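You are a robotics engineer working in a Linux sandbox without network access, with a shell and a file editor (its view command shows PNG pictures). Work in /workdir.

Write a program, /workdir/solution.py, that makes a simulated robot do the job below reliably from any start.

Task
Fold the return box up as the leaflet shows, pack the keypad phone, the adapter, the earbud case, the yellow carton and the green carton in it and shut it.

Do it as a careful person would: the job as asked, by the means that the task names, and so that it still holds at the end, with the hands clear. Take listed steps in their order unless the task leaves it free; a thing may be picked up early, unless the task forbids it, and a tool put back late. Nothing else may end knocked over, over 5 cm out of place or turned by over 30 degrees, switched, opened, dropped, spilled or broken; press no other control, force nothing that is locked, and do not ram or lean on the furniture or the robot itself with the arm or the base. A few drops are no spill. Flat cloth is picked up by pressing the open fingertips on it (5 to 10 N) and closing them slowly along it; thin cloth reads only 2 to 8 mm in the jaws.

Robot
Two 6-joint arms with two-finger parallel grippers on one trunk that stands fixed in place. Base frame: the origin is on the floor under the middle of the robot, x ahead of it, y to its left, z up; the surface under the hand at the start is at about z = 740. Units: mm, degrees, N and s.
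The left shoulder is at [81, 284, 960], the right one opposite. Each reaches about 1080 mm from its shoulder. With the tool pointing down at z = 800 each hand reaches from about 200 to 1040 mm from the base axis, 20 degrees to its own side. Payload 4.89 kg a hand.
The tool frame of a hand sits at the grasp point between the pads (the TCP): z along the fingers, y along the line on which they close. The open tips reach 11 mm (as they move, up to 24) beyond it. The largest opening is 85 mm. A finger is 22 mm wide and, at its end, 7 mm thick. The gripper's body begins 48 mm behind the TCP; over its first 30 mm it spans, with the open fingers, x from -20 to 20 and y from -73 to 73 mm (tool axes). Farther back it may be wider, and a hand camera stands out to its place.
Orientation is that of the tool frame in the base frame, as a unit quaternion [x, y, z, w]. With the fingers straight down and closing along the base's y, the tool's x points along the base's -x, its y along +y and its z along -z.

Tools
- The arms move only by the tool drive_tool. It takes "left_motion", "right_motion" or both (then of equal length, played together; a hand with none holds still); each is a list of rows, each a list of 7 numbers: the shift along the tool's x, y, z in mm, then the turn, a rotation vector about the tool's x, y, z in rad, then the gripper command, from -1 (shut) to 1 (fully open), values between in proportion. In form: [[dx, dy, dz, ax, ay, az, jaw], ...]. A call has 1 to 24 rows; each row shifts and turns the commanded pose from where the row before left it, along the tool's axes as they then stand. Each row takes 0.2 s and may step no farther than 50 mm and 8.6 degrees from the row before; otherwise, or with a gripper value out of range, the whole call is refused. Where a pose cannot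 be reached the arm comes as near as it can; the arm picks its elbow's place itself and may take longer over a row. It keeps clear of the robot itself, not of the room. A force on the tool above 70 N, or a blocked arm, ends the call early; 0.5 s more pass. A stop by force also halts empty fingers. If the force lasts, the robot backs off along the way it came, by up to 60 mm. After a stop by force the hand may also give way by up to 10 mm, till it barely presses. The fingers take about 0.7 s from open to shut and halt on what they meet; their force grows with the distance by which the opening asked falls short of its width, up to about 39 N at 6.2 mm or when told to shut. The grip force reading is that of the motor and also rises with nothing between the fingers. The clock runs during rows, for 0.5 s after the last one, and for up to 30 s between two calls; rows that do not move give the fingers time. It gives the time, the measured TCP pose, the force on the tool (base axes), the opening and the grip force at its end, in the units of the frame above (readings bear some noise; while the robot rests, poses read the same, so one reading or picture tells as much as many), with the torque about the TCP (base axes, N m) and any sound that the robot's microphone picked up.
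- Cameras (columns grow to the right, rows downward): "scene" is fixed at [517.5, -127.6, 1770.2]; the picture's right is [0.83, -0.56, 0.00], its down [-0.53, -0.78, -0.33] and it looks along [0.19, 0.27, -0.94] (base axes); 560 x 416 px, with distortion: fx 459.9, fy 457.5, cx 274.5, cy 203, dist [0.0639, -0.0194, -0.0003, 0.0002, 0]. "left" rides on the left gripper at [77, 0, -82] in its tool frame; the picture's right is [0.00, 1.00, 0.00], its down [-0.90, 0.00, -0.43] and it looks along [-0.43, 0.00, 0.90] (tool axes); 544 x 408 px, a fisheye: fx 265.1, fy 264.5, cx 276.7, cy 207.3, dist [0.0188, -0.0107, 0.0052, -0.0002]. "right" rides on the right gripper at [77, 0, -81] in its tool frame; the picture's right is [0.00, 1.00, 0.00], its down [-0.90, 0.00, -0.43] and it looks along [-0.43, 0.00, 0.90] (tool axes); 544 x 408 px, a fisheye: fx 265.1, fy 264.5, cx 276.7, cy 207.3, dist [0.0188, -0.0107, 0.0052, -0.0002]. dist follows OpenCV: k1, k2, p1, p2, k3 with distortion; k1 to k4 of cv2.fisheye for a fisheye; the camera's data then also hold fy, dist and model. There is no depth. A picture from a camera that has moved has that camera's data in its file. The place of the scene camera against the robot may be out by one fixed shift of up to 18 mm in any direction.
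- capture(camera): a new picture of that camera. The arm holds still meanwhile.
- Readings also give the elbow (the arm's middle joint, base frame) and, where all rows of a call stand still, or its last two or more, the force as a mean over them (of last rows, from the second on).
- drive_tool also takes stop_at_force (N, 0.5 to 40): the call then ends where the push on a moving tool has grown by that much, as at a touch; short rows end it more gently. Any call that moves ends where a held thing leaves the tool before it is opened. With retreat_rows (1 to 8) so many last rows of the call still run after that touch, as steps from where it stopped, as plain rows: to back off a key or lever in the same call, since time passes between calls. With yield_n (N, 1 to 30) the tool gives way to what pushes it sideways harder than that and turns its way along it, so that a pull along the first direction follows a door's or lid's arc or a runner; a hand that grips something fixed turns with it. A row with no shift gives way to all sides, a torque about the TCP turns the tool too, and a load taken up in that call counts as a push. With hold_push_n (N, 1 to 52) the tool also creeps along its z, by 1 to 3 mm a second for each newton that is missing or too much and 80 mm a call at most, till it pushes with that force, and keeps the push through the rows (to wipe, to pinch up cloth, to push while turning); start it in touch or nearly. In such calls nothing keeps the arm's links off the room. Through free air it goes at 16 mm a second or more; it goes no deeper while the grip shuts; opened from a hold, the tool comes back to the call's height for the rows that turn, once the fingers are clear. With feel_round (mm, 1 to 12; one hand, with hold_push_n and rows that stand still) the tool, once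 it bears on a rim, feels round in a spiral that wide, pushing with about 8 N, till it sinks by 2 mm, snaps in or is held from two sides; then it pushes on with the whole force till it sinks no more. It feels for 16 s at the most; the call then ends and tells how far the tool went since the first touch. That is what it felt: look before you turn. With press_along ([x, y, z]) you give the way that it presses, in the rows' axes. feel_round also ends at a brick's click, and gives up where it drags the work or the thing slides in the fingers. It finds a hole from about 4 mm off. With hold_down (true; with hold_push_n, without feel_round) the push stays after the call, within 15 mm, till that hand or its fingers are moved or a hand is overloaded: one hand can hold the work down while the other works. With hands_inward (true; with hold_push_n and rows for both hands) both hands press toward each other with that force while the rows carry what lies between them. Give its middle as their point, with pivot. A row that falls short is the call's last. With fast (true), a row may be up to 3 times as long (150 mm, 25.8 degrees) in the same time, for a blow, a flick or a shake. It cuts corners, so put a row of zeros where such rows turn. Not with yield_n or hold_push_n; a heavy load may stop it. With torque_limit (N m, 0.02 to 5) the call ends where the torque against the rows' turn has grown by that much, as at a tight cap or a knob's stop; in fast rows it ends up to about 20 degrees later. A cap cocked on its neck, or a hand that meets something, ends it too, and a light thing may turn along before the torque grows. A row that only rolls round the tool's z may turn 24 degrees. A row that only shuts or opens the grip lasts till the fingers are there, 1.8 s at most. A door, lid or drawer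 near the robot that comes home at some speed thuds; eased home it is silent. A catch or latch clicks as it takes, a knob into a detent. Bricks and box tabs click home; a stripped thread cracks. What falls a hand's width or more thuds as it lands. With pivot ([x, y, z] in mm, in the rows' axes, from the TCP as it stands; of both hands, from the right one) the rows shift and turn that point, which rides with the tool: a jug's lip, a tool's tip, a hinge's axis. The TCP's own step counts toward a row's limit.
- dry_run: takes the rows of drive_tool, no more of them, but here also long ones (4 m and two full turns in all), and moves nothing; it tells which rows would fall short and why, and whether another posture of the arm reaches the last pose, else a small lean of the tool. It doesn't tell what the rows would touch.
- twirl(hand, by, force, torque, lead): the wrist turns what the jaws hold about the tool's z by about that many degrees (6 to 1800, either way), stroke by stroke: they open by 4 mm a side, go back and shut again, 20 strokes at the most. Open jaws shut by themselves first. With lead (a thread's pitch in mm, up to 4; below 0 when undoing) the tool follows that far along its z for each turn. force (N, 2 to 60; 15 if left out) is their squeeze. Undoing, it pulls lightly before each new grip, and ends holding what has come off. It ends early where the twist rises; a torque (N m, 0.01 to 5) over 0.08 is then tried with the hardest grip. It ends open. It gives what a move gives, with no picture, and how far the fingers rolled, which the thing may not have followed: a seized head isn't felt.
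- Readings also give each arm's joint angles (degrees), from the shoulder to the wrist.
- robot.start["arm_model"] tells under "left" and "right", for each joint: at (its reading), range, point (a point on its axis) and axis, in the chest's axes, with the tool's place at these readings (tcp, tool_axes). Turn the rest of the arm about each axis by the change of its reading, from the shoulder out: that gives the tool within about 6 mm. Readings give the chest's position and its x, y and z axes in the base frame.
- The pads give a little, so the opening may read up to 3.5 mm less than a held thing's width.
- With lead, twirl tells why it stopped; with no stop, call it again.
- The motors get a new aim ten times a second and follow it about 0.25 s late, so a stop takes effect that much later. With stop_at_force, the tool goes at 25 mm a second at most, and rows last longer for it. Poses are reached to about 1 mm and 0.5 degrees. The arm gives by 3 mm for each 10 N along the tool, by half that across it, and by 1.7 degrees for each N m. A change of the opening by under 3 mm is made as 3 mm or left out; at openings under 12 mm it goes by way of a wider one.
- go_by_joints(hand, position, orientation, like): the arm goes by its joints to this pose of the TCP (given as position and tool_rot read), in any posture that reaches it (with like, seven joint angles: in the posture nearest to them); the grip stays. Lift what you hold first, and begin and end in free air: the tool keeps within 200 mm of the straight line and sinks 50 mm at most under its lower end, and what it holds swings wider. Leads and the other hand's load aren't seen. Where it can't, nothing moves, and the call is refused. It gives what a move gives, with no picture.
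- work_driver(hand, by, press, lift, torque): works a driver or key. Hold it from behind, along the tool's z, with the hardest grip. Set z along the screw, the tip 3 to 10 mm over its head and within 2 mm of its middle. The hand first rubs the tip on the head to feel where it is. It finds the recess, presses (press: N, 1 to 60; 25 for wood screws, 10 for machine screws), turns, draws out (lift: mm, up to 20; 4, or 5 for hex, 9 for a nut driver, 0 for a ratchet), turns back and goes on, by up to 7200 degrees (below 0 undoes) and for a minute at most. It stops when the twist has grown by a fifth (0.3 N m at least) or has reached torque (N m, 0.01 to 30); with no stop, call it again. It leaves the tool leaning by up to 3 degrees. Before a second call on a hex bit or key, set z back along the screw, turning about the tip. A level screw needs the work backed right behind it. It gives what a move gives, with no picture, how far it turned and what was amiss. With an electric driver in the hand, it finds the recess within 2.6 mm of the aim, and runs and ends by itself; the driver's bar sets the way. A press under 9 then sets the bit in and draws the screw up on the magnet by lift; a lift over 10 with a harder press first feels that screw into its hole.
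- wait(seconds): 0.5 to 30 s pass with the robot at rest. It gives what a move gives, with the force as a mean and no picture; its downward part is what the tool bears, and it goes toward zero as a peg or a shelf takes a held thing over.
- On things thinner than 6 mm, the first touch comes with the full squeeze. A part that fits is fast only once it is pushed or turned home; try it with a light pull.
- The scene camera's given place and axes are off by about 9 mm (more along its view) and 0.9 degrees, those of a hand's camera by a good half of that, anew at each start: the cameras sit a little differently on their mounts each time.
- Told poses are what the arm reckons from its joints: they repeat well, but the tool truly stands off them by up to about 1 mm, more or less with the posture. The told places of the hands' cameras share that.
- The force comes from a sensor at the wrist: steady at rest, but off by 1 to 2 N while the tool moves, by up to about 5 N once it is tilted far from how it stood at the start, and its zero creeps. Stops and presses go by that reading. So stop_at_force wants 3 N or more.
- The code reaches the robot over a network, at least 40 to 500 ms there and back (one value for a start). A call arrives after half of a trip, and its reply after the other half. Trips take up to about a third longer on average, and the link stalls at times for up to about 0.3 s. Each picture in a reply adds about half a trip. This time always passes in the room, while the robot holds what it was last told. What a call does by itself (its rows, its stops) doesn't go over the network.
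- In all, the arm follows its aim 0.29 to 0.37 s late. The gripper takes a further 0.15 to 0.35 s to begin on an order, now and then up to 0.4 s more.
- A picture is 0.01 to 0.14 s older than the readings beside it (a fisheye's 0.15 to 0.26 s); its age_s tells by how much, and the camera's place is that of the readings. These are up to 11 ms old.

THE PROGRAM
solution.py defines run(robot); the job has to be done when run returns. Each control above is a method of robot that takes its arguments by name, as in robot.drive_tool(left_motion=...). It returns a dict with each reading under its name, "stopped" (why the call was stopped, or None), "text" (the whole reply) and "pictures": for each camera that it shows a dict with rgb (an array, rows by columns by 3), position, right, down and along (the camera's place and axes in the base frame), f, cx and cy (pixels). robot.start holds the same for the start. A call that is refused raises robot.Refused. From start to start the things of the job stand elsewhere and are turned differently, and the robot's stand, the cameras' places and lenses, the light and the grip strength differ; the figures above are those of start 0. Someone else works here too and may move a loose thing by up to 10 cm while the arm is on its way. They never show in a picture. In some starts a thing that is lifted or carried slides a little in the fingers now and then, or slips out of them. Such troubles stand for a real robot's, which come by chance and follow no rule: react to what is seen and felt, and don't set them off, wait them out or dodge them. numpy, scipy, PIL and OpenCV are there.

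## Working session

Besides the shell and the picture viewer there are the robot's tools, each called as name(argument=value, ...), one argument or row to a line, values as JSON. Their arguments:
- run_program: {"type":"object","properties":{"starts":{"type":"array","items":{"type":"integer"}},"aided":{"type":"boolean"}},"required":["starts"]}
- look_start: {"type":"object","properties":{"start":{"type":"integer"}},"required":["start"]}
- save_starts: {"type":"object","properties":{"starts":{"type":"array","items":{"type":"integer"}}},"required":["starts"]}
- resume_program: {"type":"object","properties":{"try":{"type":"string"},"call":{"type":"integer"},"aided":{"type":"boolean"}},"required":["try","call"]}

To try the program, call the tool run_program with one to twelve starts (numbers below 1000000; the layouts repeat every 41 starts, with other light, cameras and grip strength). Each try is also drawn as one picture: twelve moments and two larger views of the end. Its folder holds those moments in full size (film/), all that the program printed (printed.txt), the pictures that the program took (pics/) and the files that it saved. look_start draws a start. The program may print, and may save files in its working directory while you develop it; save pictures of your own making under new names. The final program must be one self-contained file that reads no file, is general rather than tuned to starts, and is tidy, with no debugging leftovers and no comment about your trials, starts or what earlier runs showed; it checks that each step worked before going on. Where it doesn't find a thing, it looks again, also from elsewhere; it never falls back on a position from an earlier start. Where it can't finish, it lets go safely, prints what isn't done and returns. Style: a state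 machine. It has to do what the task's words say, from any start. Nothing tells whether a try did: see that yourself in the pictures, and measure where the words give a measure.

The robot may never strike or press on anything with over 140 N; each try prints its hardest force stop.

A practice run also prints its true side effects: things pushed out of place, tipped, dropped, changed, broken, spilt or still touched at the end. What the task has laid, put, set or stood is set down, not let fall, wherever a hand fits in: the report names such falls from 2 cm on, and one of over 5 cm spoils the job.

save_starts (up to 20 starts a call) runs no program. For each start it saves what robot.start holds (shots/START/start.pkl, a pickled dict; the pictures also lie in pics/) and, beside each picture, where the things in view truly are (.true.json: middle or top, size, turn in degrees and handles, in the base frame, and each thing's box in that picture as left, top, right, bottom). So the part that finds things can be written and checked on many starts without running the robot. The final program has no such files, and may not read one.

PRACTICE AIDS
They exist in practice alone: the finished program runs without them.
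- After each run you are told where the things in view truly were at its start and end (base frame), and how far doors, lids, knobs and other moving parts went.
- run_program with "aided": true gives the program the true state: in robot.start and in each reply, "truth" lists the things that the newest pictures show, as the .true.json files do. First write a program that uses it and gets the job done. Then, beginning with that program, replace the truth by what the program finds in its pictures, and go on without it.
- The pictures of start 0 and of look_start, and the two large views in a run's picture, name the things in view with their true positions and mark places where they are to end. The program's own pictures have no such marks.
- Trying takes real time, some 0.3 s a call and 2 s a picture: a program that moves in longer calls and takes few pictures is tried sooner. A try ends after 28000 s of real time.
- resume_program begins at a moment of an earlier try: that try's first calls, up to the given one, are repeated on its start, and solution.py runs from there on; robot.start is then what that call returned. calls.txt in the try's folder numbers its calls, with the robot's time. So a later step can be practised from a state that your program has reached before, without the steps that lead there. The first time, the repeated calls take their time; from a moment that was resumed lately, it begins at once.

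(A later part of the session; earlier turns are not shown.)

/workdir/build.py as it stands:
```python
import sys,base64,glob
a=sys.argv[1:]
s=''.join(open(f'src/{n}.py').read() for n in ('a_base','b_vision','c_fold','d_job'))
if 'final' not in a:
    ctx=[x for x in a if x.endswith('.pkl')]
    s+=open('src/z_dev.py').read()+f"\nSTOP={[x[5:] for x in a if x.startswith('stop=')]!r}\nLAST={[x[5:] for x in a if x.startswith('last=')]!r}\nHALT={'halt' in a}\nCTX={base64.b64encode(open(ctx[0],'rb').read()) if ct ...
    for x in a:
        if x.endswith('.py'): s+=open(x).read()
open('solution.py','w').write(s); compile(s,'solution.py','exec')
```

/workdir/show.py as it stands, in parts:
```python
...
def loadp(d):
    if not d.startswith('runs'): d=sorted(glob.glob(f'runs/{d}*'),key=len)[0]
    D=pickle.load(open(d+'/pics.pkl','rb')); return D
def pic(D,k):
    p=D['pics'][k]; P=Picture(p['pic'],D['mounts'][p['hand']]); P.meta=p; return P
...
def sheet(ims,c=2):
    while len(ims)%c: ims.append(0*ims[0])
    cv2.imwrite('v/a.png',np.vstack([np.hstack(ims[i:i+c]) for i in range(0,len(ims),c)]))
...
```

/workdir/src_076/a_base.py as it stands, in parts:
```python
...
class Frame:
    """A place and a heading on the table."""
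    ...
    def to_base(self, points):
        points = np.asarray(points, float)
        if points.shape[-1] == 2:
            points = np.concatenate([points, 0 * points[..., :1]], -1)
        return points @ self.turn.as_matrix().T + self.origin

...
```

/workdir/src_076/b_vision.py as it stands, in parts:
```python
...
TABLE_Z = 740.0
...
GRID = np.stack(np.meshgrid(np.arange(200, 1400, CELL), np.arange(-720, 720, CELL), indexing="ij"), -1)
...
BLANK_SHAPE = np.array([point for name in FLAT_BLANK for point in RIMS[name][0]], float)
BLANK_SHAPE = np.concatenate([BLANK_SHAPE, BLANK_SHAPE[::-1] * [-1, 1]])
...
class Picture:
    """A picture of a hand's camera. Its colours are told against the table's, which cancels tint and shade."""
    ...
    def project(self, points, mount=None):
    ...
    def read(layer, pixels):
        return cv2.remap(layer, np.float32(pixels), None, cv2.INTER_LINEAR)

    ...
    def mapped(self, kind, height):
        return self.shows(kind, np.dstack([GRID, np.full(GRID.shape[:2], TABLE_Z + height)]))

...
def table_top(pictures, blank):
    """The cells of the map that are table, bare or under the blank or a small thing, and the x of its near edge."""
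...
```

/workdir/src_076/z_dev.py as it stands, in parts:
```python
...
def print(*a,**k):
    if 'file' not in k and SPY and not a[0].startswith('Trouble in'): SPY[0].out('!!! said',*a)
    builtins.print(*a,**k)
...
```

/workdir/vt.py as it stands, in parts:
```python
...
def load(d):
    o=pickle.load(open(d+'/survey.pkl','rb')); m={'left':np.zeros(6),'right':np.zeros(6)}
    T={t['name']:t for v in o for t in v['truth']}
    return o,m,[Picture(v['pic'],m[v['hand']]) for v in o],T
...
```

run_program(
  starts=[225],
  aided=true,
)

```text
start 225: the program ran to its end; ended at 407 s after 235 calls; force stops 0; side effects: return box lid is still touched; picture: runs/077_start225/film.png
truly, at the start (base frame, mm): return box middle [781.0, 5.0, 741.0], turned -101.0 degrees; keypad phone middle [895.0, -391.0, 748.0], turned 143.0 degrees; return box inside top [783.0, 5.0, 743.0], turned -101.0 degrees; adapter middle [836.0, 337.0, 749.0], turned 28.0 degrees; earbud case middle [683.0, 224.0, 749.0], turned -31.0 degrees; yellow carton middle [797.0, -224.0, 749.0], turned -100.0 degrees; green carton middle [805.0, 241.0, 748.0], turned 74.0 degrees; return box right front ear middle [672.0, -117.0, 741.0], turned to 0.0 degrees (shut 90.0, open 0.0); return box right side middle [753.0, -134.0, 741.0], turned to 0.0 degrees (shut 90.0, open 0.0); return box left front ear middle [728.0, 161.0, 741.0], turned to 0.0 degrees (shut 90.0, open 0.0); return box right back ear middle [832.0, -150.0, 741.0], turned to 0.0 degrees (shut 90.0, open 0.0); return box left side middle [810.0, 145.0, 741.0], turned to 0.0 degrees (shut 90.0, open 0.0); return box right lid wing middle [912.0, -156.0, 741.0], turned to 0.0 degrees (shut 90.0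, open 0.0); return box inner wall middle [655.0, 31.0, 741.0], turned to -0.0 degrees (shut 90.0, open 0.0); return box front wall middle [702.0, 22.0, 741.0], turned to -0.0 degrees (shut 90.0, open 0.0); return box wall top middle [678.0, 26.0, 741.0], turned to -0.0 degrees (shut 90.0, open 0.0)
truly, at the end (base frame, mm): return box middle [765.0, 1.0, 782.0], turned -89.0 degrees; keypad phone middle [895.0, -391.0, 748.0], turned 143.0 degrees; return box inside top [767.0, 1.0, 782.0], turned -89.0 degrees; adapter middle [836.0, 337.0, 749.0], turned 28.0 degrees; earbud case middle [704.0, 264.0, 749.0], turned -31.0 degrees; yellow carton middle [798.0, -251.0, 749.0], turned -100.0 degrees; green carton middle [805.0, 241.0, 748.0], turned 74.0 degrees; return box lid middle [906.0, 3.0, 741.0], turned to 0.1 degrees (shut 90.0, open 0.0); return box lid flap middle [978.0, 4.0, 741.0], turned to 0.2 degrees (shut 90.0, open 0.0); return box back wall middle [830.0, 2.0, 741.0], turned to 42.2 degrees (shut 90.0, open 0.0); return box left lid wing middle [907.0, 135.0, 742.0], turned to 0.5 degrees (shut 90.0, open 0.0); return box left back ear middle [821.0, 100.0, 758.0], turned to 86.1 degrees (shut 90.0, open 0.0); return box right lid wing middle [911.0, -129.0, 742.0], turned to 0.3 degrees (shut 90.0, open 0.0); return box right back ear middle [824.0, -96.0, 758.0], turned to 86.1 degrees (shut 90.0, open 0.0); return box left side middle [777.0, 123.0, 798.0], turned to 89.9 degrees (shut 90.0, open 0.0); return box wall top middle [750.0, 1.0, 852.0], turned to 81.4 degrees (shut 90.0, open 0.0)
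truly, parts that move: return box right front ear turns from 90 (shut) to 0 (open) degrees: 0 at the start, -78 to 158.6 on the way, 89.5 at the end; return box right side turns from 90 (shut) to 0 (open) degrees: 0 at the start, 0 to 160.5 on the way, 89.9 at the end; return box left front ear turns from 90 (shut) to 0 (open) degrees: 0 at the start, -77.4 to 155.6 on the way, 89.5 at the end; return box right back ear turns from 90 (shut) to 0 (open) degrees: 0 at the start, -77.9 to 156.5 on the way, 86.1 at the end; return box left side turns from 90 (shut) to 0 (open) degrees: 0 at the start, 0 to 160.4 on the way, 89.9 at the end; return box right lid wing turns from 90 (shut) to 0 (open) degrees: 0 at the start, 0 to 0.3 on the way, 0.3 at the end; return box inner wall turns from 90 (shut) to 0 (open) degrees: -0 at the start, -0 to 109.1 on the way, 97.5 at the end; return box front wall turns from 90 (shut) to 0 (open) degrees: -0 at the start, -0 to 93.3 on the way, 89.3 at the end
```

```bash
cd /workdir && grep -A22 '=== flap' runs/077_start225/log.txt | cut -c1-420; grep '=== sides' runs/077_start225/log.txt; python build.py final
```

```text
=== flap after call 230 [401] box [748.2 0.4 740.0 -89.2]
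232 [403] watch_box  r[79.4 52.6 223.0] F[-0.6 -0.3 -0.4] w0   box[-0.4 16.8]0.2 tilt42
233 [403] look   box[-0.4 16.8]0.2 tilt42
234 [403] look right32  box[-0.4 16.8]0.2 tilt42
235 [407] catch_edge  r[77.7 231.3 111.7] F[-0.9 -1.7 -1.2] w0 right hand out of reach, approached as far as the arm can: row 6 (row 6: joint 3 at its end (1 is at the shoulder); short by 32.0 mm and 3.0 degrees)  box[-0.8 16.1]0.1 tilt42
!!! a pose is out of reach
END 407.0 BW=42 FW=89 IW=98 LBE=86 LFE=89 LS=90 RBE=87 RFE=89 RS=90 WT=81
=== sides after call 67 [103] box [743.3 0.0 740.0 -89.9]
```

```bash
cd /workdir && cat > e5.py <<'E'
from show import *
D=loadp(sys.argv[1]); ov=[pic(D,k) for k in range(4)]
c=[pickle.load(open(f,'rb')) for f in sorted(glob.glob(glob.glob('runs/'+sys.argv[1]+'*')[0]+'/ctx_*.pkl'),key=lambda f:int(f.split('_')[-1][:-4]))][1]
T,e=table_top(ov,Frame(*c['box']).to_base(BLANK_SHAPE)); print('edge',e,'goal',c['goal'])
bare=np.max([p.mapped('table',0) for p in ov],0)>.5
m=np.dstack([bare*255,T*160,0*T]).astype(np.uint8)[::-1,::-1]
m=cv2.resize(m,(544,408),interpolation=0)
rgb=np.dstack([ov[1].read(ov[1].rgb[...,k].copy(),ov[1].project(np.dstack([GRID,np.full(GRID.shape[:2],TABLE_Z)]))) for k in (2,1,0)]).astype(np.uint8)[::-1,::-1]
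sheet([ov[0].rgb[::-1,::-1,::-1].astype(np.uint8),ov[1].rgb[::-1,::-1,::-1].astype(np.uint8),m,cv2.resize(rgb,(544,408))])
print([int(GRID[bare[:,j].argmax(),0,0]) for j in range(60,300,12)])
E
python e5.py 077; grep -h '=== sides' runs/0[4-7]*/log.txt | awk '{print $8}' | tr -d '[' | sort -n | uniq | cut -d. -f1 | uniq -c | tr '\n' ' '
```

```text
edge 648.0 goal (np.float64(743.0), np.float64(0.0), np.float64(740.0), -90.0)
[648, 648, 648, 648, 648, 648, 648, 652, 1020, 1028, 1040, 1048, 1012, 648, 648, 648, 648, 648, 648, 648]
      2 616       1 617       3 618       3 619       1 620       2 635       1 644       1 645       1 646       1 693       1 694       6 695       2 696       1 712       1 716       1 717       1 724       1 725       1 726       1 743 
```

View /workdir/v/a.png

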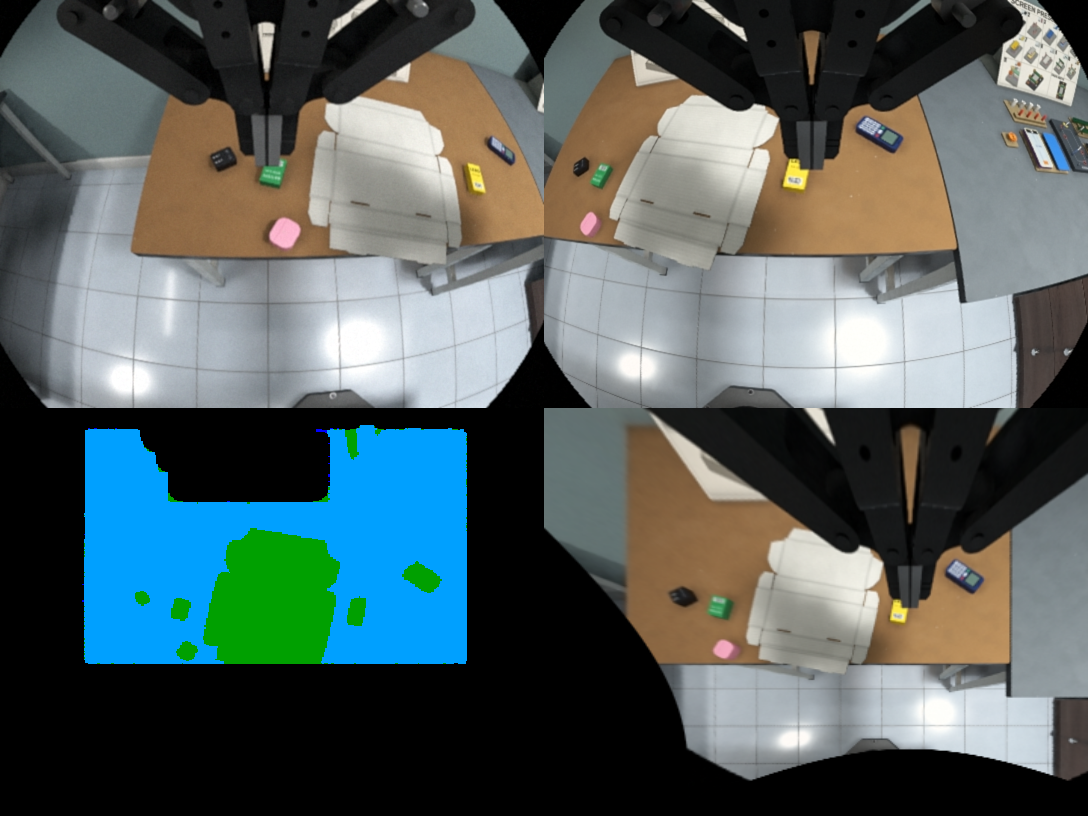

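```bash
cd /workdir && cat > e6.py <<'E'
from show import *
import os
out={}
for d in sorted(glob.glob('shots/*'),key=lambda d:int(d.split('/')[1])):
    s=pickle.load(open(d+'/start.pkl','rb')); n=int(d.split('/')[1])
    try:
        P=[Picture(s['pictures'][h],np.zeros(6)) for h in ('left','right')]
        e=table_top(P,np.array([[1300,0,0],[1301,0,0],[1301,1,0.]]))[1]
    except Exception as x: e=-1
    out[n]=(int(e),np.round(s['chest position'] if 'chest position' in s else s.get('chest_position',[0,0,0])).astype(int).tolist())
print(' '.join(f'{n}:{e}' for n,(e,c) in out.items())); print({tuple(c) for e,c in out.values()})
m=s['arm_model']['right']; print({k:(v if k!='joints' else None) for k,v in m.items()} if isinstance(m,dict) else m)
for j in (m['joints'] if isinstance(m,dict) and 'joints' in m else []): print(j)
E
python e6.py; grep -H '=== sides' runs/0[4-7]*/log.txt | awk '{gsub(/\[/,"",$8); if ($8+0>700) print $1,$8}'
```

```text
0:556 1:448 2:544 3:596 4:548 5:544 6:592 7:600 8:548 9:544 10:500 11:496 12:488 13:452 14:600 15:504 16:496 17:604 18:500 19:584 20:644 21:552 22:596 23:600 24:596 25:496 26:496 27:544 28:596 29:596 30:456 31:548 32:592 33:496 34:492 35:492 36:496 37:496 38:496 39:596 40:596 41:544 42:448 43:544 46:552 82:552 83:452
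{(0, 0, 960)}
{'at': [11.78, 3.62, 0.0, 100.38, 104.0, 90.0, 11.82], 'range': [[-170.0, 170.0], [-95.0, 112.0], [0.0, 0.0], [2.0, 164.0], [-66.0, 273.0], [-170.0, 170.0], [-175.0, 175.0]], 'point': [[60.0, -420.0, 0.0], [31.8, -284.9, 0.0], [31.8, -284.9, 0.0], [84.9, -407.7, 424.2], [457.2, -330.0, 329.3], [431.3, -205.7, 329.3], [529.2, -185.3, 229.3]], 'axis': [[0.0, 0.0, 1.0], [-0.2042, 0.9789, 0.0], [0.0, 0.0, 0.0], [-0.2042, 0.9789, 0.0], [0.2042, -0.9789, 0.0], [-0.9789, -0.2042, -0.0001], [0.0001, -0.0001, -1.0]], 'slides': [False, False, False, False, False, False, False], 'tcp': [529.2, -185.3, 87.3], 'tool_axes': [[-1.0, 0.0007, -0.0001], [0.0007, 1.0, -0.0001], [0.0001, -0.0001, -1.0]]}
runs/040_start0/log.txt:=== 712.7
runs/041_start0/log.txt:=== 712.7
runs/048_start3/log.txt:=== 726.8
runs/049_start19/log.txt:=== 725.4
runs/049_start2/log.txt:=== 717.0
runs/049_start32/log.txt:=== 725.4
runs/049_start44/log.txt:=== 724.8
runs/049_start5/log.txt:=== 716.7
runs/077_start225/log.txt:=== 743.3
```

```bash
cd /workdir && ls && wc -l src/*.py && cat src/a_base.py
```

```text
build.py
c217.pkl
col.py
crops.py
drop.py
drop_t.py
e1.py
e2.py
e3.py
e4.py
e5.py
e6.py
ed.py
f.sh
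geo.py
ib.py
last.sh
lib0.py
mont.py
mv.py
o41.py
ob.pkl
ob.py
old_survey.py
pics
prim.py
rs.py
runs
shots
show.py
solution.py
src
src_053
src_056
src_059
src_067
src_073
src_076
st.py
start0
sum.sh
t1.py
tab.py
v
vi.py
vis0.py
vk.py
vm.py
vt.py
vt2.py
vt3.py
vt4.py
vt5.py
x6.py
x7.py
x8.py
x9.py
  272 src/a_base.py
  372 src/b_vision.py
  357 src/c_fold.py
  684 src/d_job.py
   78 src/z_dev.py
 1763 total
"""Folds the return box, packs five things in it and shuts it.

Units are mm, degrees, N and s. Places on the box are given in the box frame: the origin lies on the
table under the middle of the bottom, X runs to the right and Y from the front wall toward the lid.
"""
import re
from collections import Counter, namedtuple
from functools import partial
from itertools import product

import cv2
import numpy as np
from scipy.optimize import least_squares
from scipy.spatial.transform import Rotation

UP = np.array([0.0, 0.0, 1.0])
FINGER_TIP = 24.0          # reach of the shut fingertips beyond the TCP
FINGER_HALF = (11.0, 7.0)  # half size of the shut fingertips along the tool's x and y
FULL_OPENING = 85.0
SIDE_STIFFNESS = 2.7       # N for each mm that the hand gives across the tool

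Pose = namedtuple("Pose", "place turn opening")


class Trouble(Exception):
    """A step that did not work."""


def sin(angle):
    return np.sin(np.radians(angle))


def cos(angle):
    return np.cos(np.radians(angle))


def ray(angle):
    return np.stack([cos(angle), sin(angle)], -1)


def wrap(angle, period=360.0):
    return (angle + period / 2) % period - period / 2


def spin_about_z(angle):
    return Rotation.from_rotvec(UP * angle, degrees=True)


TOOL_DOWN = Rotation.from_quat([0, 1, 0, 0])


def attitude(spin=0.0, lean=(0.0, 0.0)):
    """The tool pointing down, its camera spun from the robot's side, its wrist leaning toward (x, y)."""
    return Rotation.from_rotvec([-lean[1], lean[0], 0], degrees=True) * spin_about_z(spin) * TOOL_DOWN


def spin_and_lean(turn):
    """The inverse of attitude, as one array."""
    back = -turn.apply(UP)
    lean = back[:2] / max(np.hypot(*back[:2]), 1e-9) * np.degrees(np.arccos(np.clip(back[2], -1, 1)))
    return np.array([(turn * attitude(0, lean).inv()).as_rotvec(degrees=True) @ back, *lean])


def tip_reach(opening):
    """How far the fingertips stand beyond the TCP: they swing back as they open."""
    return FINGER_TIP - 0.96 * (56.95 - np.sqrt(57.15 ** 2 - (opening / 2 - 4.9) ** 2))


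class Frame:
    """A place and a heading on the table."""

    def __init__(self, x, y, z, yaw):
        self.origin = np.array([x, y, z], float)
        self.yaw = float(yaw)
        self.turn = spin_about_z(yaw)

    def to_base(self, points):
        points = np.asarray(points, float)
        if points.shape[-1] == 2:
            points = np.concatenate([points, 0 * points[..., :1]], -1)
        return points @ self.turn.as_matrix().T + self.origin

    def to_local(self, points):
        return (np.asarray(points, float) - self.origin) @ self.turn.as_matrix()

    def attitude(self, spin=0.0, lean=(0.0, 0.0)):
        """As attitude(), with the camera starting on this frame's -Y side."""
        return self.turn * attitude(spin + 90, lean)

    def finger(self, point, spin=0.0, lean=(0.0, 0.0), rim=(0, 0)):
        """The pose that puts the shut fingertips at point: their middle, or their rim toward (X, Y)."""
        turn = self.attitude(spin, lean)
        toward = turn.inv().apply(self.turn.apply([rim[0], rim[1], 0]))[:2]
        tip = np.where(np.abs(toward) > 0.5, np.sign(toward), 0) * FINGER_HALF
        return Pose(self.to_base(point) - turn.apply([*tip, FINGER_TIP]), turn, 0.0)

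    def jaws(self, x, front, rear, side):
        """The pose that puts the two fingertips at front and rear, both (Y, z), with the camera on side."""
        front, rear = np.array(front, float), np.array(rear, float)
        across = rear - front
        opening = np.hypot(*across)
        turn = self.attitude(90 * side, (0, -np.degrees(np.arctan2(across[1], across[0]))))
        middle = self.to_base([x, *(front + rear) / 2])
        return Pose(middle - turn.apply(UP * tip_reach(opening)), turn, opening)


def shifted(pose, shift):
    return pose._replace(place=pose.place + np.asarray(shift, float))


class Arm:
    """One arm: its readings, and the pose that it was last told to take."""

    def __init__(self, rig, name, side):
        self.rig, self.name, self.side = rig, name, side
        self.shoulder = np.array([60.0, -420 * side, 1020])  # the point about which the stretched arm swings
        self.aim = self.pose._replace(opening=FULL_OPENING if self.width > 80 else self.width * (self.width > 2))
        self.holding_down = False
        self.load = None  # the item that is being carried

    @property
    def pose(self):
        reading = self.rig.reading
        return Pose(np.array(reading[self.name + "_position"], float),
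                    Rotation.from_quat(reading[self.name + "_tool_rot"]), self.width)

    @property
    def width(self):
        return float(self.rig.reading[self.name + "_gripper_width"])

    @property
    def force(self):
        return np.array(self.rig.reading[self.name + "_wrist_force"], float)

    def take_aim_from_reading(self):
        self.aim = self.pose._replace(opening=self.aim.opening)

    def reach_margin(self, pose):
        """How far short of full stretch the arm stays at this pose."""
        return 925 - np.linalg.norm(pose.place - pose.turn.apply(UP * 250) - self.shoulder)

    def within_reach(self, pose):
        """The pose, drawn in toward the shoulder as far as need be."""
        inward = (self.shoulder - pose.place) * [1, 1, 0]
        return shifted(pose, inward / np.linalg.norm(inward) * max(0, 15 - self.reach_margin(pose)))

    def move(self, *poses, **options):
        return self.rig.move({self: list(poses)}, **options)

    def travel(self, *poses):
        self.rig.travel({self: list(poses)})

    def grip(self, opening):
        self.move(self.aim._replace(opening=opening))

    def lift(self, height, shift=(0, 0, 0)):
        """Goes straight up off whatever the hand presses on, then by shift."""
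        self.take_aim_from_reading()
        top = shifted(self.aim, UP * height)
        self.holding_down = False
        self.move(top)
        self.take_aim_from_reading()
        if np.any(shift) or top.place[2] - self.aim.place[2] > 30:
            self.travel(shifted(top, shift))

    def touch(self, pose, force=4):
        """Moves toward pose till the hand meets something; tells whether it did."""
        return self.move(pose, stop_at_force=force)

    def hold_down(self, force):
        down = self.aim.turn.inv().apply(-UP)
        self.move(self.aim, dwell=6, hold_push_n=force, hold_down=True, press_along=[float(v) for v in down])
        self.holding_down = True


class Rig:
    """The robot: turns poses into rows for drive_tool and keeps the newest reading."""

    def __init__(self, robot):
        self.robot = robot
        self.reading = robot.start
        self.clicks = 0
        self.left, self.right = Arm(self, "left", -1), Arm(self, "right", 1)
        self.arms = (self.left, self.right)

    def arm(self, side):
        return self.right if side > 0 else self.left

    def note(self, reply):
        self.reading = reply
        self.clicks += sum(line.count("click") for line in reply["text"].split("\n") if line.startswith("heard"))
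        return reply

    def wait(self, seconds):
        self.note(self.robot.wait(seconds=seconds))

    @staticmethod
    def row(start, end):
        return [float(value) for value in (*start.turn.inv().apply(end.place - start.place),
                                           *(start.turn.inv() * end.turn).as_rotvec(),
                                           np.clip(2 * end.opening / FULL_OPENING - 1, -1, 1))]

    @staticmethod
    def stations(paths, step):
        """For each arm, the poses at which its rows end."""
        stations = {arm: [] for arm in paths}
        for k in range(len(next(iter(paths.values())))):
            legs = {arm: (path[k - 1] if k else arm.aim, path[k]) for arm, path in paths.items()}
            spins = {arm: (a.turn.inv() * b.turn).as_rotvec() for arm, (a, b) in legs.items()}
            count = max(*(np.linalg.norm(b.place - a.place) / step for a, b in legs.values()),
                        *(np.degrees(np.linalg.norm(spin)) / 8.4 for spin in spins.values()), 1)
            for arm, (a, b) in legs.items():
                stations[arm] += [Pose(a.place + part * (b.place - a.place),
                                       a.turn * Rotation.from_rotvec(part * spins[arm]), b.opening)
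                                  for part in np.linspace(0, 1, int(np.ceil(count - 1e-6)) + 1)[1:]]
        return stations

    def move(self, paths, step=48.0, dwell=0, **options):
        """Moves the arms together through their poses; tells whether a touch ended the move."""
        ahead = {arm: [*path, *path[-1:] * dwell] for arm, path in paths.items()}
        while all(ahead.values()):
            ahead = self.stations(ahead, step)
            motions = {arm.name + "_motion": [self.row(*leg) for leg in zip([arm.aim, *path], path[:24])]
                       for arm, path in ahead.items()}
            reply = self.note(self.robot.drive_tool(**motions, **options))
            stopped, short = reply["stopped"] or "", "out of reach" in reply["text"]
            row = re.search(r"row (\d+)", stopped)
            for arm, path in ahead.items():
                done = min(int(row[1]) if row else 24, len(path))
                line = path[done - 1].place - arm.aim.place
                if "on the row's line" in stopped and len(paths[arm]) == 1 and line @ line > 0.01:
                    part = (arm.pose.place - arm.aim.place) @ line / (line @ line)
                    arm.aim = path[done - 1]._replace(place=arm.aim.place + part * line)
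                else:
                    arm.aim = path[done - 1]
                    if stopped or short or "hold_push_n" in options:
                        arm.take_aim_from_reading()
                ahead[arm] = path[done:]
            if short:
                raise Trouble("a pose is out of reach")
            if "left the tool" in stopped:
                for arm in paths:
                    if arm.load:
                        raise Trouble(f"the {arm.load.name} slipped out of the fingers")
            elif stopped:
                if "stop_at_force" not in options:
                    raise Trouble("the arm was stopped: " + stopped)
                return True
        return False

    def travel(self, paths):
        """Moves through free air, the wrists spinning the way that keeps them off their ends."""
        fine = {arm: [] for arm in paths}
        for k in range(len(next(iter(paths.values())))):
            legs = {arm: (path[k - 1] if k else arm.aim, path[k]) for arm, path in paths.items()}
            angles = {arm: (spin_and_lean(a.turn), spin_and_lean(b.turn)) for arm, (a, b) in legs.items()}
            count = max(*(np.linalg.norm(b.place - a.place) / 47 for a, b in legs.values()),
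                        *(np.linalg.norm(b - a) / 8 for a, b in angles.values()), 1)
            for part in np.linspace(0, 1, int(np.ceil(count)) + 1)[1:]:
                for arm, (a, b) in legs.items():
                    spin, *lean = angles[arm][0] + part * (angles[arm][1] - angles[arm][0])
                    fine[arm].append(Pose(a.place + part * (b.place - a.place), attitude(spin, lean), b.opening))
        self.move(fine)
        for arm in paths:
            miss = arm.pose.place - arm.aim.place
            twist = (arm.pose.turn * arm.aim.turn.inv()).as_rotvec()
            if np.linalg.norm(miss) > 1.5 or np.degrees(np.linalg.norm(twist)) > 0.7:
                arm.take_aim_from_reading()
            else:
                arm.aim = Pose(arm.aim.place + miss / 2, Rotation.from_rotvec(twist / 2) * arm.aim.turn,
                               arm.aim.opening)
```

```bash
cd /workdir && cat src/c_fold.py
```

```text
# --------------------------------------------------------------------------------------------- folding

RESTING_TILT = 41.0  # between tray and lid, once the back wall is creased


def wall_point(wall, top, inner, distance, push=0.0):
    """(Y, z) on the inner wall's outer face, or push deep in it, for these angles of the three front creases."""
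    links = ((41.1, wall), (6.7, wall + top), (distance, wall + top + inner), (1.5 - push, wall + top + inner - 90))
    return [-60.6, 1.5] + sum(length * ray(angle) for length, angle in links) * [-1, 1]


def lid_point(back, lid, distance):
    """(Y, z) on the lid's outer face for these angles of the two back creases."""
    return [60.6, 1.5] + 41 * ray(back) + distance * ray(back + lid) + 1.5 * ray(back + lid - 90)


def height_over(arm, pose):
    return arm.pose.place[2] - pose.place[2]


def feel_table(arm, pose_at):
    """The height at which the fingertips meet the table; 0 beyond its edge. pose_at takes their height."""
    floor = height_over(arm, pose_at(0)) if arm.touch(pose_at(-4), 3) else 0.0
    if floor > 2.5:
        raise Trouble("something lies beside the blank's edge")
    return floor


def slide_blank(rig, course, heading):
    """Takes the flat blank lightly between a fingertip of each hand and guides it through the frames of course.

    heading is the way, in the box frame, from the left finger's edge to the right one's.
    """
    edges = {0: (161.8, 25), 90: (0, 246), 180: (-161.8, 25), 270: (0, -146.5)}
    floors = dict.fromkeys(rig.arms, 0.0)

    def pose_at(arm, box, out, z):
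        edge = Frame(*box.to_base(edges[(heading + 90 - 90 * arm.side) % 360]), box.yaw + heading)
        return edge.finger((out * arm.side, 0, floors[arm] + z), 0, (0, -12), (-arm.side, -1))

    def paths(*stations):
        return {arm: [pose_at(arm, *station) for station in stations] for arm in rig.arms}

    first, last = course[0], course[-1]
    rig.travel(paths((first, 9, 90), (first, 9, 25)))
    for arm in rig.arms:
        floors[arm] = feel_table(arm, lambda z: pose_at(arm, first, 9, z))
    rig.move(paths((first, 9, 1), (first, -2, 1)), step=3, dwell=1)
    rig.move(paths(*((box, -2, 1) for box in course)), dwell=2)
    rig.move(paths((last, 3, 1), (last, 8, 3), (last, 8, 70)))


def bear_on(arm, pose_at, height, force):
    """Sets the fingertips on card that lies at this height, and keeps pressing; pose_at takes their height."""
    arm.travel(pose_at(max(height + 50, 90)))
    arm.move(pose_at(height + 21))
    if not arm.touch(pose_at(height - 10)) or abs(height_over(arm, pose_at(height))) > 8:
        raise Trouble("the card isn't where it should be held")
    arm.hold_down(force)


def hold_flat(arm, box, spot):
    """Holds the blank on the table at this spot of the arm's own half, the wrist leaning out of the other's way."""
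    x, y, spin = spot
    bear_on(arm, lambda z: box.finger((x * arm.side, y, z), spin * arm.side, (20 * arm.side, 0), (arm.side, 0)),
            CARD, 40)


def hold_front_wall(arm, box):
    bear_on(arm, lambda z: box.finger((20 * arm.side, -52, z), 0, (0, -42), (0, 1)), 50, 20)


def catch_edge(arm, pose_at, edge, force):
    """Presses the side of a fingertip on the cut edge of a flat panel, so that friction can lift the panel.

    pose_at takes the finger's distance out and its height. Returns both as they are then, and whether
    the edge was felt.
    """
    arm.travel(pose_at(edge + 7, 70))
    arm.move(pose_at(edge + 7, 22))
    floor = feel_table(arm, lambda z: pose_at(edge + 7, z))
    outward, unloaded = pose_at(1, 0).place - pose_at(0, 0).place, arm.force
    arm.move(pose_at(edge + 7, floor - 0.6), pose_at(edge + 2, floor - 0.6), step=3)
    for depth in force / SIDE_STIFFNESS + 0.3 + np.arange(0, 9, 2):
        arm.move(pose_at(edge - depth, floor - 0.6), step=3)
        if (arm.force - unloaded) @ outward > force - 2:
            return edge - depth, floor, True
    return edge - force / SIDE_STIFFNESS, floor, False


def fold_over(arm, pose_at, length, force, last):
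    """Turns a panel from flat over to the angle last; returns the finger's pose for any angle.

    pose_at takes the finger's distance from the crease and its height. A first small lift leaves
    the edge standing off the table, so that the finger then gets a safe hold under it.
    """
    def arc(angle):
        if angle > 90:
            out, z = (length - 6) * ray(angle) + 1.5 * ray(angle - 90)
            return pose_at(out, floor + 1.5 + z)
        preload = (length - reach) * np.interp(angle, [0, 30, 60], [1, 0.9, 0])
        return pose_at(length * cos(angle) + 1.5 * sin(angle) - preload,
                       floor + min(length * (sin(angle) - angle / 320) - 0.5, 0.75 * length))

    reach, floor, _ = catch_edge(arm, pose_at, length, force)
    arm.move(*[arc(angle) for angle in (0, 2, 5, 8, 12, 16, 22, 27, 32)], dwell=5)
    arm.move(pose_at(length + 6, floor + 12), pose_at(length + 6, floor - 0.3), pose_at(length + 2, floor - 0.3),
             arc(0), step=4)
    angles = (4, 10, 16, 22, 30, 40, 50, 60, 75, 90, 105, 120, 135, 150, 160)
    arm.move(*[arc(angle) for angle in angles if angle < last], arc(last))
    return arc


def beside(arm, box, crease, y):
    """The finger's pose beside a side wall or wing, for a distance from its crease and a height."""
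    return lambda out, z: box.finger((arm.side * (crease + out), y, z), 90 * arm.side, rim=(-arm.side, 0))


def crease_side(arm, box):
    """Presses the side wall far over, since it springs back by nearly half."""
    arc = fold_over(arm, beside(arm, box, 121.6, 0), 40.2, 9, 145)
    arm.hold_down(22)
    arm.rig.wait(3)
    arm.take_aim_from_reading()
    arm.holding_down = False
    arm.move(arc(135), arc(120), arc(100), shifted(arc(90), UP * 20), shifted(arc(60), UP * 35))


def crease_wing(arm, box):
    arc = fold_over(arm, beside(arm, box, 117.1, 162), 32.9, 11, 178)
    arm.move(arm.aim, dwell=15)
    arm.move(arc(150), arc(135), arc(120), arc(100), shifted(arc(80), UP * 25), shifted(arc(80), UP * 45))


def crease_flap(arm, box):
    """Creases the flap only lightly: it holds the lid shut by springing against the front wall."""
    def pose_at(out, z):
        return box.finger((75 * arm.side, 212.6 + out, z), 0, (22 * arm.side, -10), (arm.side, -1))

    arc = fold_over(arm, pose_at, 33.4, 15, 110)
    loaded = arm.force
    arm.move(arc(90), arc(70), arc(50), shifted(arc(35), UP * 15), shifted(arc(50), UP * 60))
    if np.linalg.norm(loaded - arm.force) < 2.5:
        raise Trouble("the flap slipped off the finger")


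def crease_ear(arm, box, end):
    """Sweeps the front (end -1) or back (end 1) ear of a standing side wall in and far round.

    The finger rises and draws outward on the way, which keeps the ear's tip up out of the tab's slot.
    """
    def pose_at(angle, above=0):
        normal = ray(angle)
        radius, z, lean = (np.interp(angle, [45, 110, 140], values) for values in ([37, 27, 33], [6, 16, 6], [8, 8, 0]))
        place = [121.6, 57.2] + radius * ray(angle + 90) + normal * (1.4 + abs(normal) @ FINGER_HALF)
        return box.finger((*place * [arm.side, end], z + above), 90 * arm.side, (lean * arm.side, 0))

    arm.travel(pose_at(-75, 55))
    arm.move(pose_at(-75, 10), *[pose_at(angle) for angle in range(-75, 46, 15)])
    if arm.move(*[pose_at(angle) for angle in (60, 75, 90, 105, 120, 135)], stop_at_force=10):
        arm.move(pose_at(60), pose_at(30))
        raise Trouble("an ear caught on something")
    arm.move(pose_at(150), pose_at(158), dwell=10 if end > 0 else 5)
    arm.move(*[pose_at(angle) for angle in (140, 120, 100, 80, 60)], pose_at(60, 55))


def lift_front_wall(arm, box):
    """Lifts the front wall by the inner wall's side edge, so that it stays high enough for a finger to get under it."""
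    def pose_at(out, floor, angle=0):
        bend = np.interp(angle, [0, 10, 25, 55], [0, 2.5, 5, 6])
        y, z = wall_point(angle, bend, bend, 21)
        return box.finger((arm.side * out, y, floor + z), 90 * arm.side, rim=(-arm.side, 1))

    reach, floor, felt = catch_edge(arm, pose_at, 116.8, 12)
    if not felt:
        return arm.move(pose_at(130, floor), pose_at(130, floor + 70))
    angles = (1, 3, 5, 8, 12, 16, 20, 25, 30, 37, 45, 52, 60, 68, 76, 82, 88)
    arm.move(*[pose_at(reach - min(angle, 20) / 20, floor - 0.5, angle) for angle in (*angles, 80, 70, 60, 50)],
             pose_at(130, floor + 5, 50), pose_at(130, floor + 45, 50))


def roll_front_wall(arm, box):
    """One finger stands the front wall up, the other rolls the inner wall over the ears."""
    def jaws(front, rear):
        return box.jaws(40 * arm.side, front, rear, arm.side)

    def push(wall, top, inner, opening, depth=0):
        lower = np.interp(wall + top + inner, [125, 145], [1, 0])
        rear = wall_point(wall, top, inner, 27 + 3 * lower, depth) - 7 * lower * ray(45)
        return jaws(rear - opening * ray(45), rear)

    arm.travel(jaws((-165, 70), (-155, 80)))
    arm.move(jaws((-168, 8), (-158, 18)), push(17, 0, 0, 14))
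    unloaded = arm.force
    stages = ((30, 0, 0, 14), (42, 0, 0, 14), (55, 3, 2, 18), (70, 6, 4, 24),
              (85, 8, 7, 30, 1), (88, 20, 10, 36, 2), (86, 35, 12, 38, 2), (84, 50, 12, 40, 2))
    arm.move(*[push(*stage) for stage in stages])
    if np.linalg.norm(arm.force - unloaded) < 2.5:
        raise Trouble("the front wall isn't on the fingers")
    for front, *rear in ((-67, -34, 53), (-67, -38, 50), (-67, -40, 48), (-66, -38, 43), (-64.5, -36, 36.5),
                         (-63.6, -35, 30), (-63.6, -36.5, 25), (-63.6, -39.5, 21.5)):
        arm.move(jaws((front, 20), rear))
        if arm.force[2] > 28:
            raise Trouble("the inner wall doesn't go down")
    arm.move(*[jaws((-62.6, z), (-34, z)) for z in (20, 12, 4)], step=4)


def pinch_front_wall(arm, helper, box):
    """Squeezes the inner wall home. Its tabs scrape over the bottom, so a weak grip needs the other hand's help."""
    def helping(z, opening):
        return box.finger((80 * helper.side, -63.5 + max(opening, 13) / 2, z), 90 * helper.side,
                          (12 * helper.side, 0), (helper.side, 0))._replace(opening=opening)

    for opening in (22, 17, 13, 0):
        pose = box.jaws(40 * arm.side, (-62.6, 4), (max(opening, 9) - 62.6, 4), arm.side)
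        arm.move(pose._replace(opening=opening), dwell=3)
    hands = [arm]
    if arm.width > 11.5:
        hands.append(helper)
        arm.move(pose._replace(place=arm.pose.place, opening=0))
        helper.lift(70)
        helper.travel(helping(75, 34))
        helper.move(shifted(helping(75, 34), box.turn.apply([0, -3, 0])), helping(4, 30), step=15)
        helper.move(helping(4, 20), dwell=3)
        helper.move(helping(4, 0), dwell=5)
        arm.rig.move({hand: [shifted(hand.aim, box.turn.apply([0, -2, 0]))] for hand in hands}, dwell=5)
    home = arm.width < 11.5
    arm.rig.move({hand: [hand.pose._replace(opening=30)] for hand in hands}, dwell=2)
    arm.rig.move({hand: [shifted(hand.aim, UP * 65)] for hand in hands})
    if not home:
        raise Trouble("the inner wall doesn't go home")


def seat_tabs(arm, box, x):
    """Presses the top of the rolled wall, which drives its tabs into their slots."""
    def pose_at(z):
        return box.finger((x, -52, z), 90 * arm.side)

    arm.travel(pose_at(70))
    arm.move(pose_at(56))
    if arm.touch(pose_at(38)) and arm.rig.clicks < 2:
        arm.move(shifted(arm.aim, -7 * UP), step=2)
    arm.move(pose_at(70))


def tray_point(tilt, ahead, above):
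    """(Y, z) of the point that lies so far ahead of and above the back wall's crease while the tray is level."""
    return [60.6, 1.5] + ahead * ray(180 - tilt) + above * ray(90 - tilt)


def crease_back_wall(arm, box):
    """With the lid held flat, pushes the tray up till it is square to the back wall. It then stays half tipped."""
    def pose_at(tilt, out):
        return box.finger((40 * arm.side, *tray_point(tilt, 122.1 + out, 32)), 0, (0, tilt / 2 - 45), (0, 1))

    arm.travel(pose_at(50, 50), pose_at(20, 40), pose_at(0, 15))
    arm.touch(pose_at(0, -4))
    tilts = (0, 2, 4, 7, 10, 15, 20, 25, 30, 37, 45, 52, 60, 68, 76, 82, 88)
    arm.move(*[pose_at(tilt, -4) for tilt in tilts], dwell=10)
    arm.move(*[pose_at(tilt, -3) for tilt in (80, 72, 64, 56)], pose_at(50, -1), pose_at(45, 2), pose_at(45, 40))


def level_tray(arm, box):
    """Takes the tipped tray by a side wall and sets it down on its bottom, which raises the lid."""
    def pose_at(tilt, opening, back=0):
        turn = box.attitude(0, (0, tilt - 21))
        return Pose(box.to_base((121.2 * arm.side, *tray_point(tilt, 75, 42))) - turn.apply(UP * back), turn, opening)

    arm.travel(pose_at(RESTING_TILT, 30, 110), pose_at(RESTING_TILT, 30, 40))
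    if arm.touch(pose_at(RESTING_TILT, 30), 5):
        raise Trouble("the side wall isn't where it should be")
    arm.grip(0)
    if not 1 < arm.width < 7:
        raise Trouble("the side wall isn't in the fingers")
    arm.move(*[pose_at(tilt, 0) for tilt in np.linspace(RESTING_TILT, 0, 12)], dwell=2)
    if arm.width < 1:
        raise Trouble("the side wall slipped out of the fingers")
    arm.grip(26)
    arm.move(pose_at(0, 26, 40), shifted(pose_at(0, 26, 40), UP * 60))


def lid_finger(box, point, x=5, lean=(22, 0)):
    return box.finger((x, *point), 0, lean, (1, -1))


def swing_lid(arm, box, creased):
    """Pushes the lid over from behind till it hangs two thirds shut, then keeps it there from near its hinge.

    A lid that is creased already would fold before the back wall is up, so the wall itself is pushed then.
    """
    arm.travel(lid_finger(box, (100, 190), 40, (28, 0)))
    arm.move(*[lid_finger(box, point, 40, (28, 0)) for point in ((185, 170), (185, 85))])
    if creased:
        arm.move(*[lid_finger(box, point, 105, (35, 10)) for point in ((150, 60), (110, 25), (85, 25), (63, 30))])
        arm.move(*[lid_finger(box, lid_point(90, 58, distance) - [1, 1], x, (lean, 12))
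                   for distance, x, lean in ((0, 100, 35), (12, 80, 30), (26, 40, 25))], step=10)
    else:
        arm.move(*[lid_finger(box, lid_point(back, 0, 111) - [0, 15], x, (lean, 0))
                   for back, x, lean in ((55, 40, 28), (65, 30, 26), (75, 20, 24), (85, 10, 22))])
        arm.move(*[lid_finger(box, lid_point(90, lid, distance))
                   for lid, distance in ((0, 95), (10, 90), (20, 85), (30, 80), (40, 80), (50, 80), (60, 80))])
        arm.move(lid_finger(box, lid_point(90, 60, 60) - [0, 1], lean=(22, 5)))
    arm.move(lid_finger(box, lid_point(90, 62, 40) - [0, 3], lean=(22, 12)))


def tuck_flap(left, right, box):
    """The left finger bends the flap in behind the front wall while the right one lowers the lid."""
    def tucking(y, z):
        return box.finger((0, y, z), 0, (-23, -4), (-1, 1))

    def lowering(depth):
        return lid_finger(box, lid_point(90, 67, 40) - [0, depth], lean=(22, 12))

    left.take_aim_from_reading()
    left.holding_down = False
    left.move(*[shifted(left.aim, box.turn.apply(shift)) for shift in ([0, -15, 15], [0, -40, 25])])
    right.move(lowering(3))
    left.travel(tucking(-85, 61))
    left.move(*[tucking(*point) for point in ((-68, 61), (-62, 54), (-56, 49), (-50, 48), (-43, 48))], step=5)
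    right.move(lowering(6), lowering(10), lowering(14), step=2)
    left.move(tucking(-60, 52), tucking(-66, 80), step=10)
    left.move(tucking(-34, 80), tucking(-34, 70))
    left.touch(tucking(-34, 42), 12)
    right.take_aim_from_reading()
    right.move(shifted(right.aim, UP * 10), shifted(right.aim, box.turn.apply([80, 0, 80])))
    left.rig.wait(4)
    left.move(tucking(-34, 50), tucking(-34, 80), step=4)


def carry(arm, way, end):
    """Takes the load along the way and lowers it toward end; tells whether it got all the way down."""
    width = arm.width
    for pose in way:
        arm.travel(pose._replace(opening=0))
        if arm.width < width - 6:
            raise Trouble(f"the {arm.load.name} slipped out of the fingers")
    arm.touch(shifted(end, -5 * UP)._replace(opening=0), 4)
    if arm.width < width - 6:
        raise Trouble(f"the {arm.load.name} slipped out of the fingers")
    return height_over(arm, end) < 9


def release(arm):
    arm.load = None
    arm.grip(min(arm.width + 10, FULL_OPENING))
    arm.move(shifted(arm.aim, UP * 30), shifted(arm.aim, UP * 85))


def draw_along(arm, pose, shift):
    """Sets the fingertips on a thing's top, at about this pose, and draws it by shift."""
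    if not arm.touch(shifted(pose, -12 * UP), 3):
        raise Trouble("there is nothing under the fingertips")
    down = [float(value) for value in arm.aim.turn.inv().apply(-UP)]
    arm.move(*[arm.aim] * 5, shifted(arm.aim, shift), step=5, hold_push_n=5, press_along=down)
    arm.lift(70)
```

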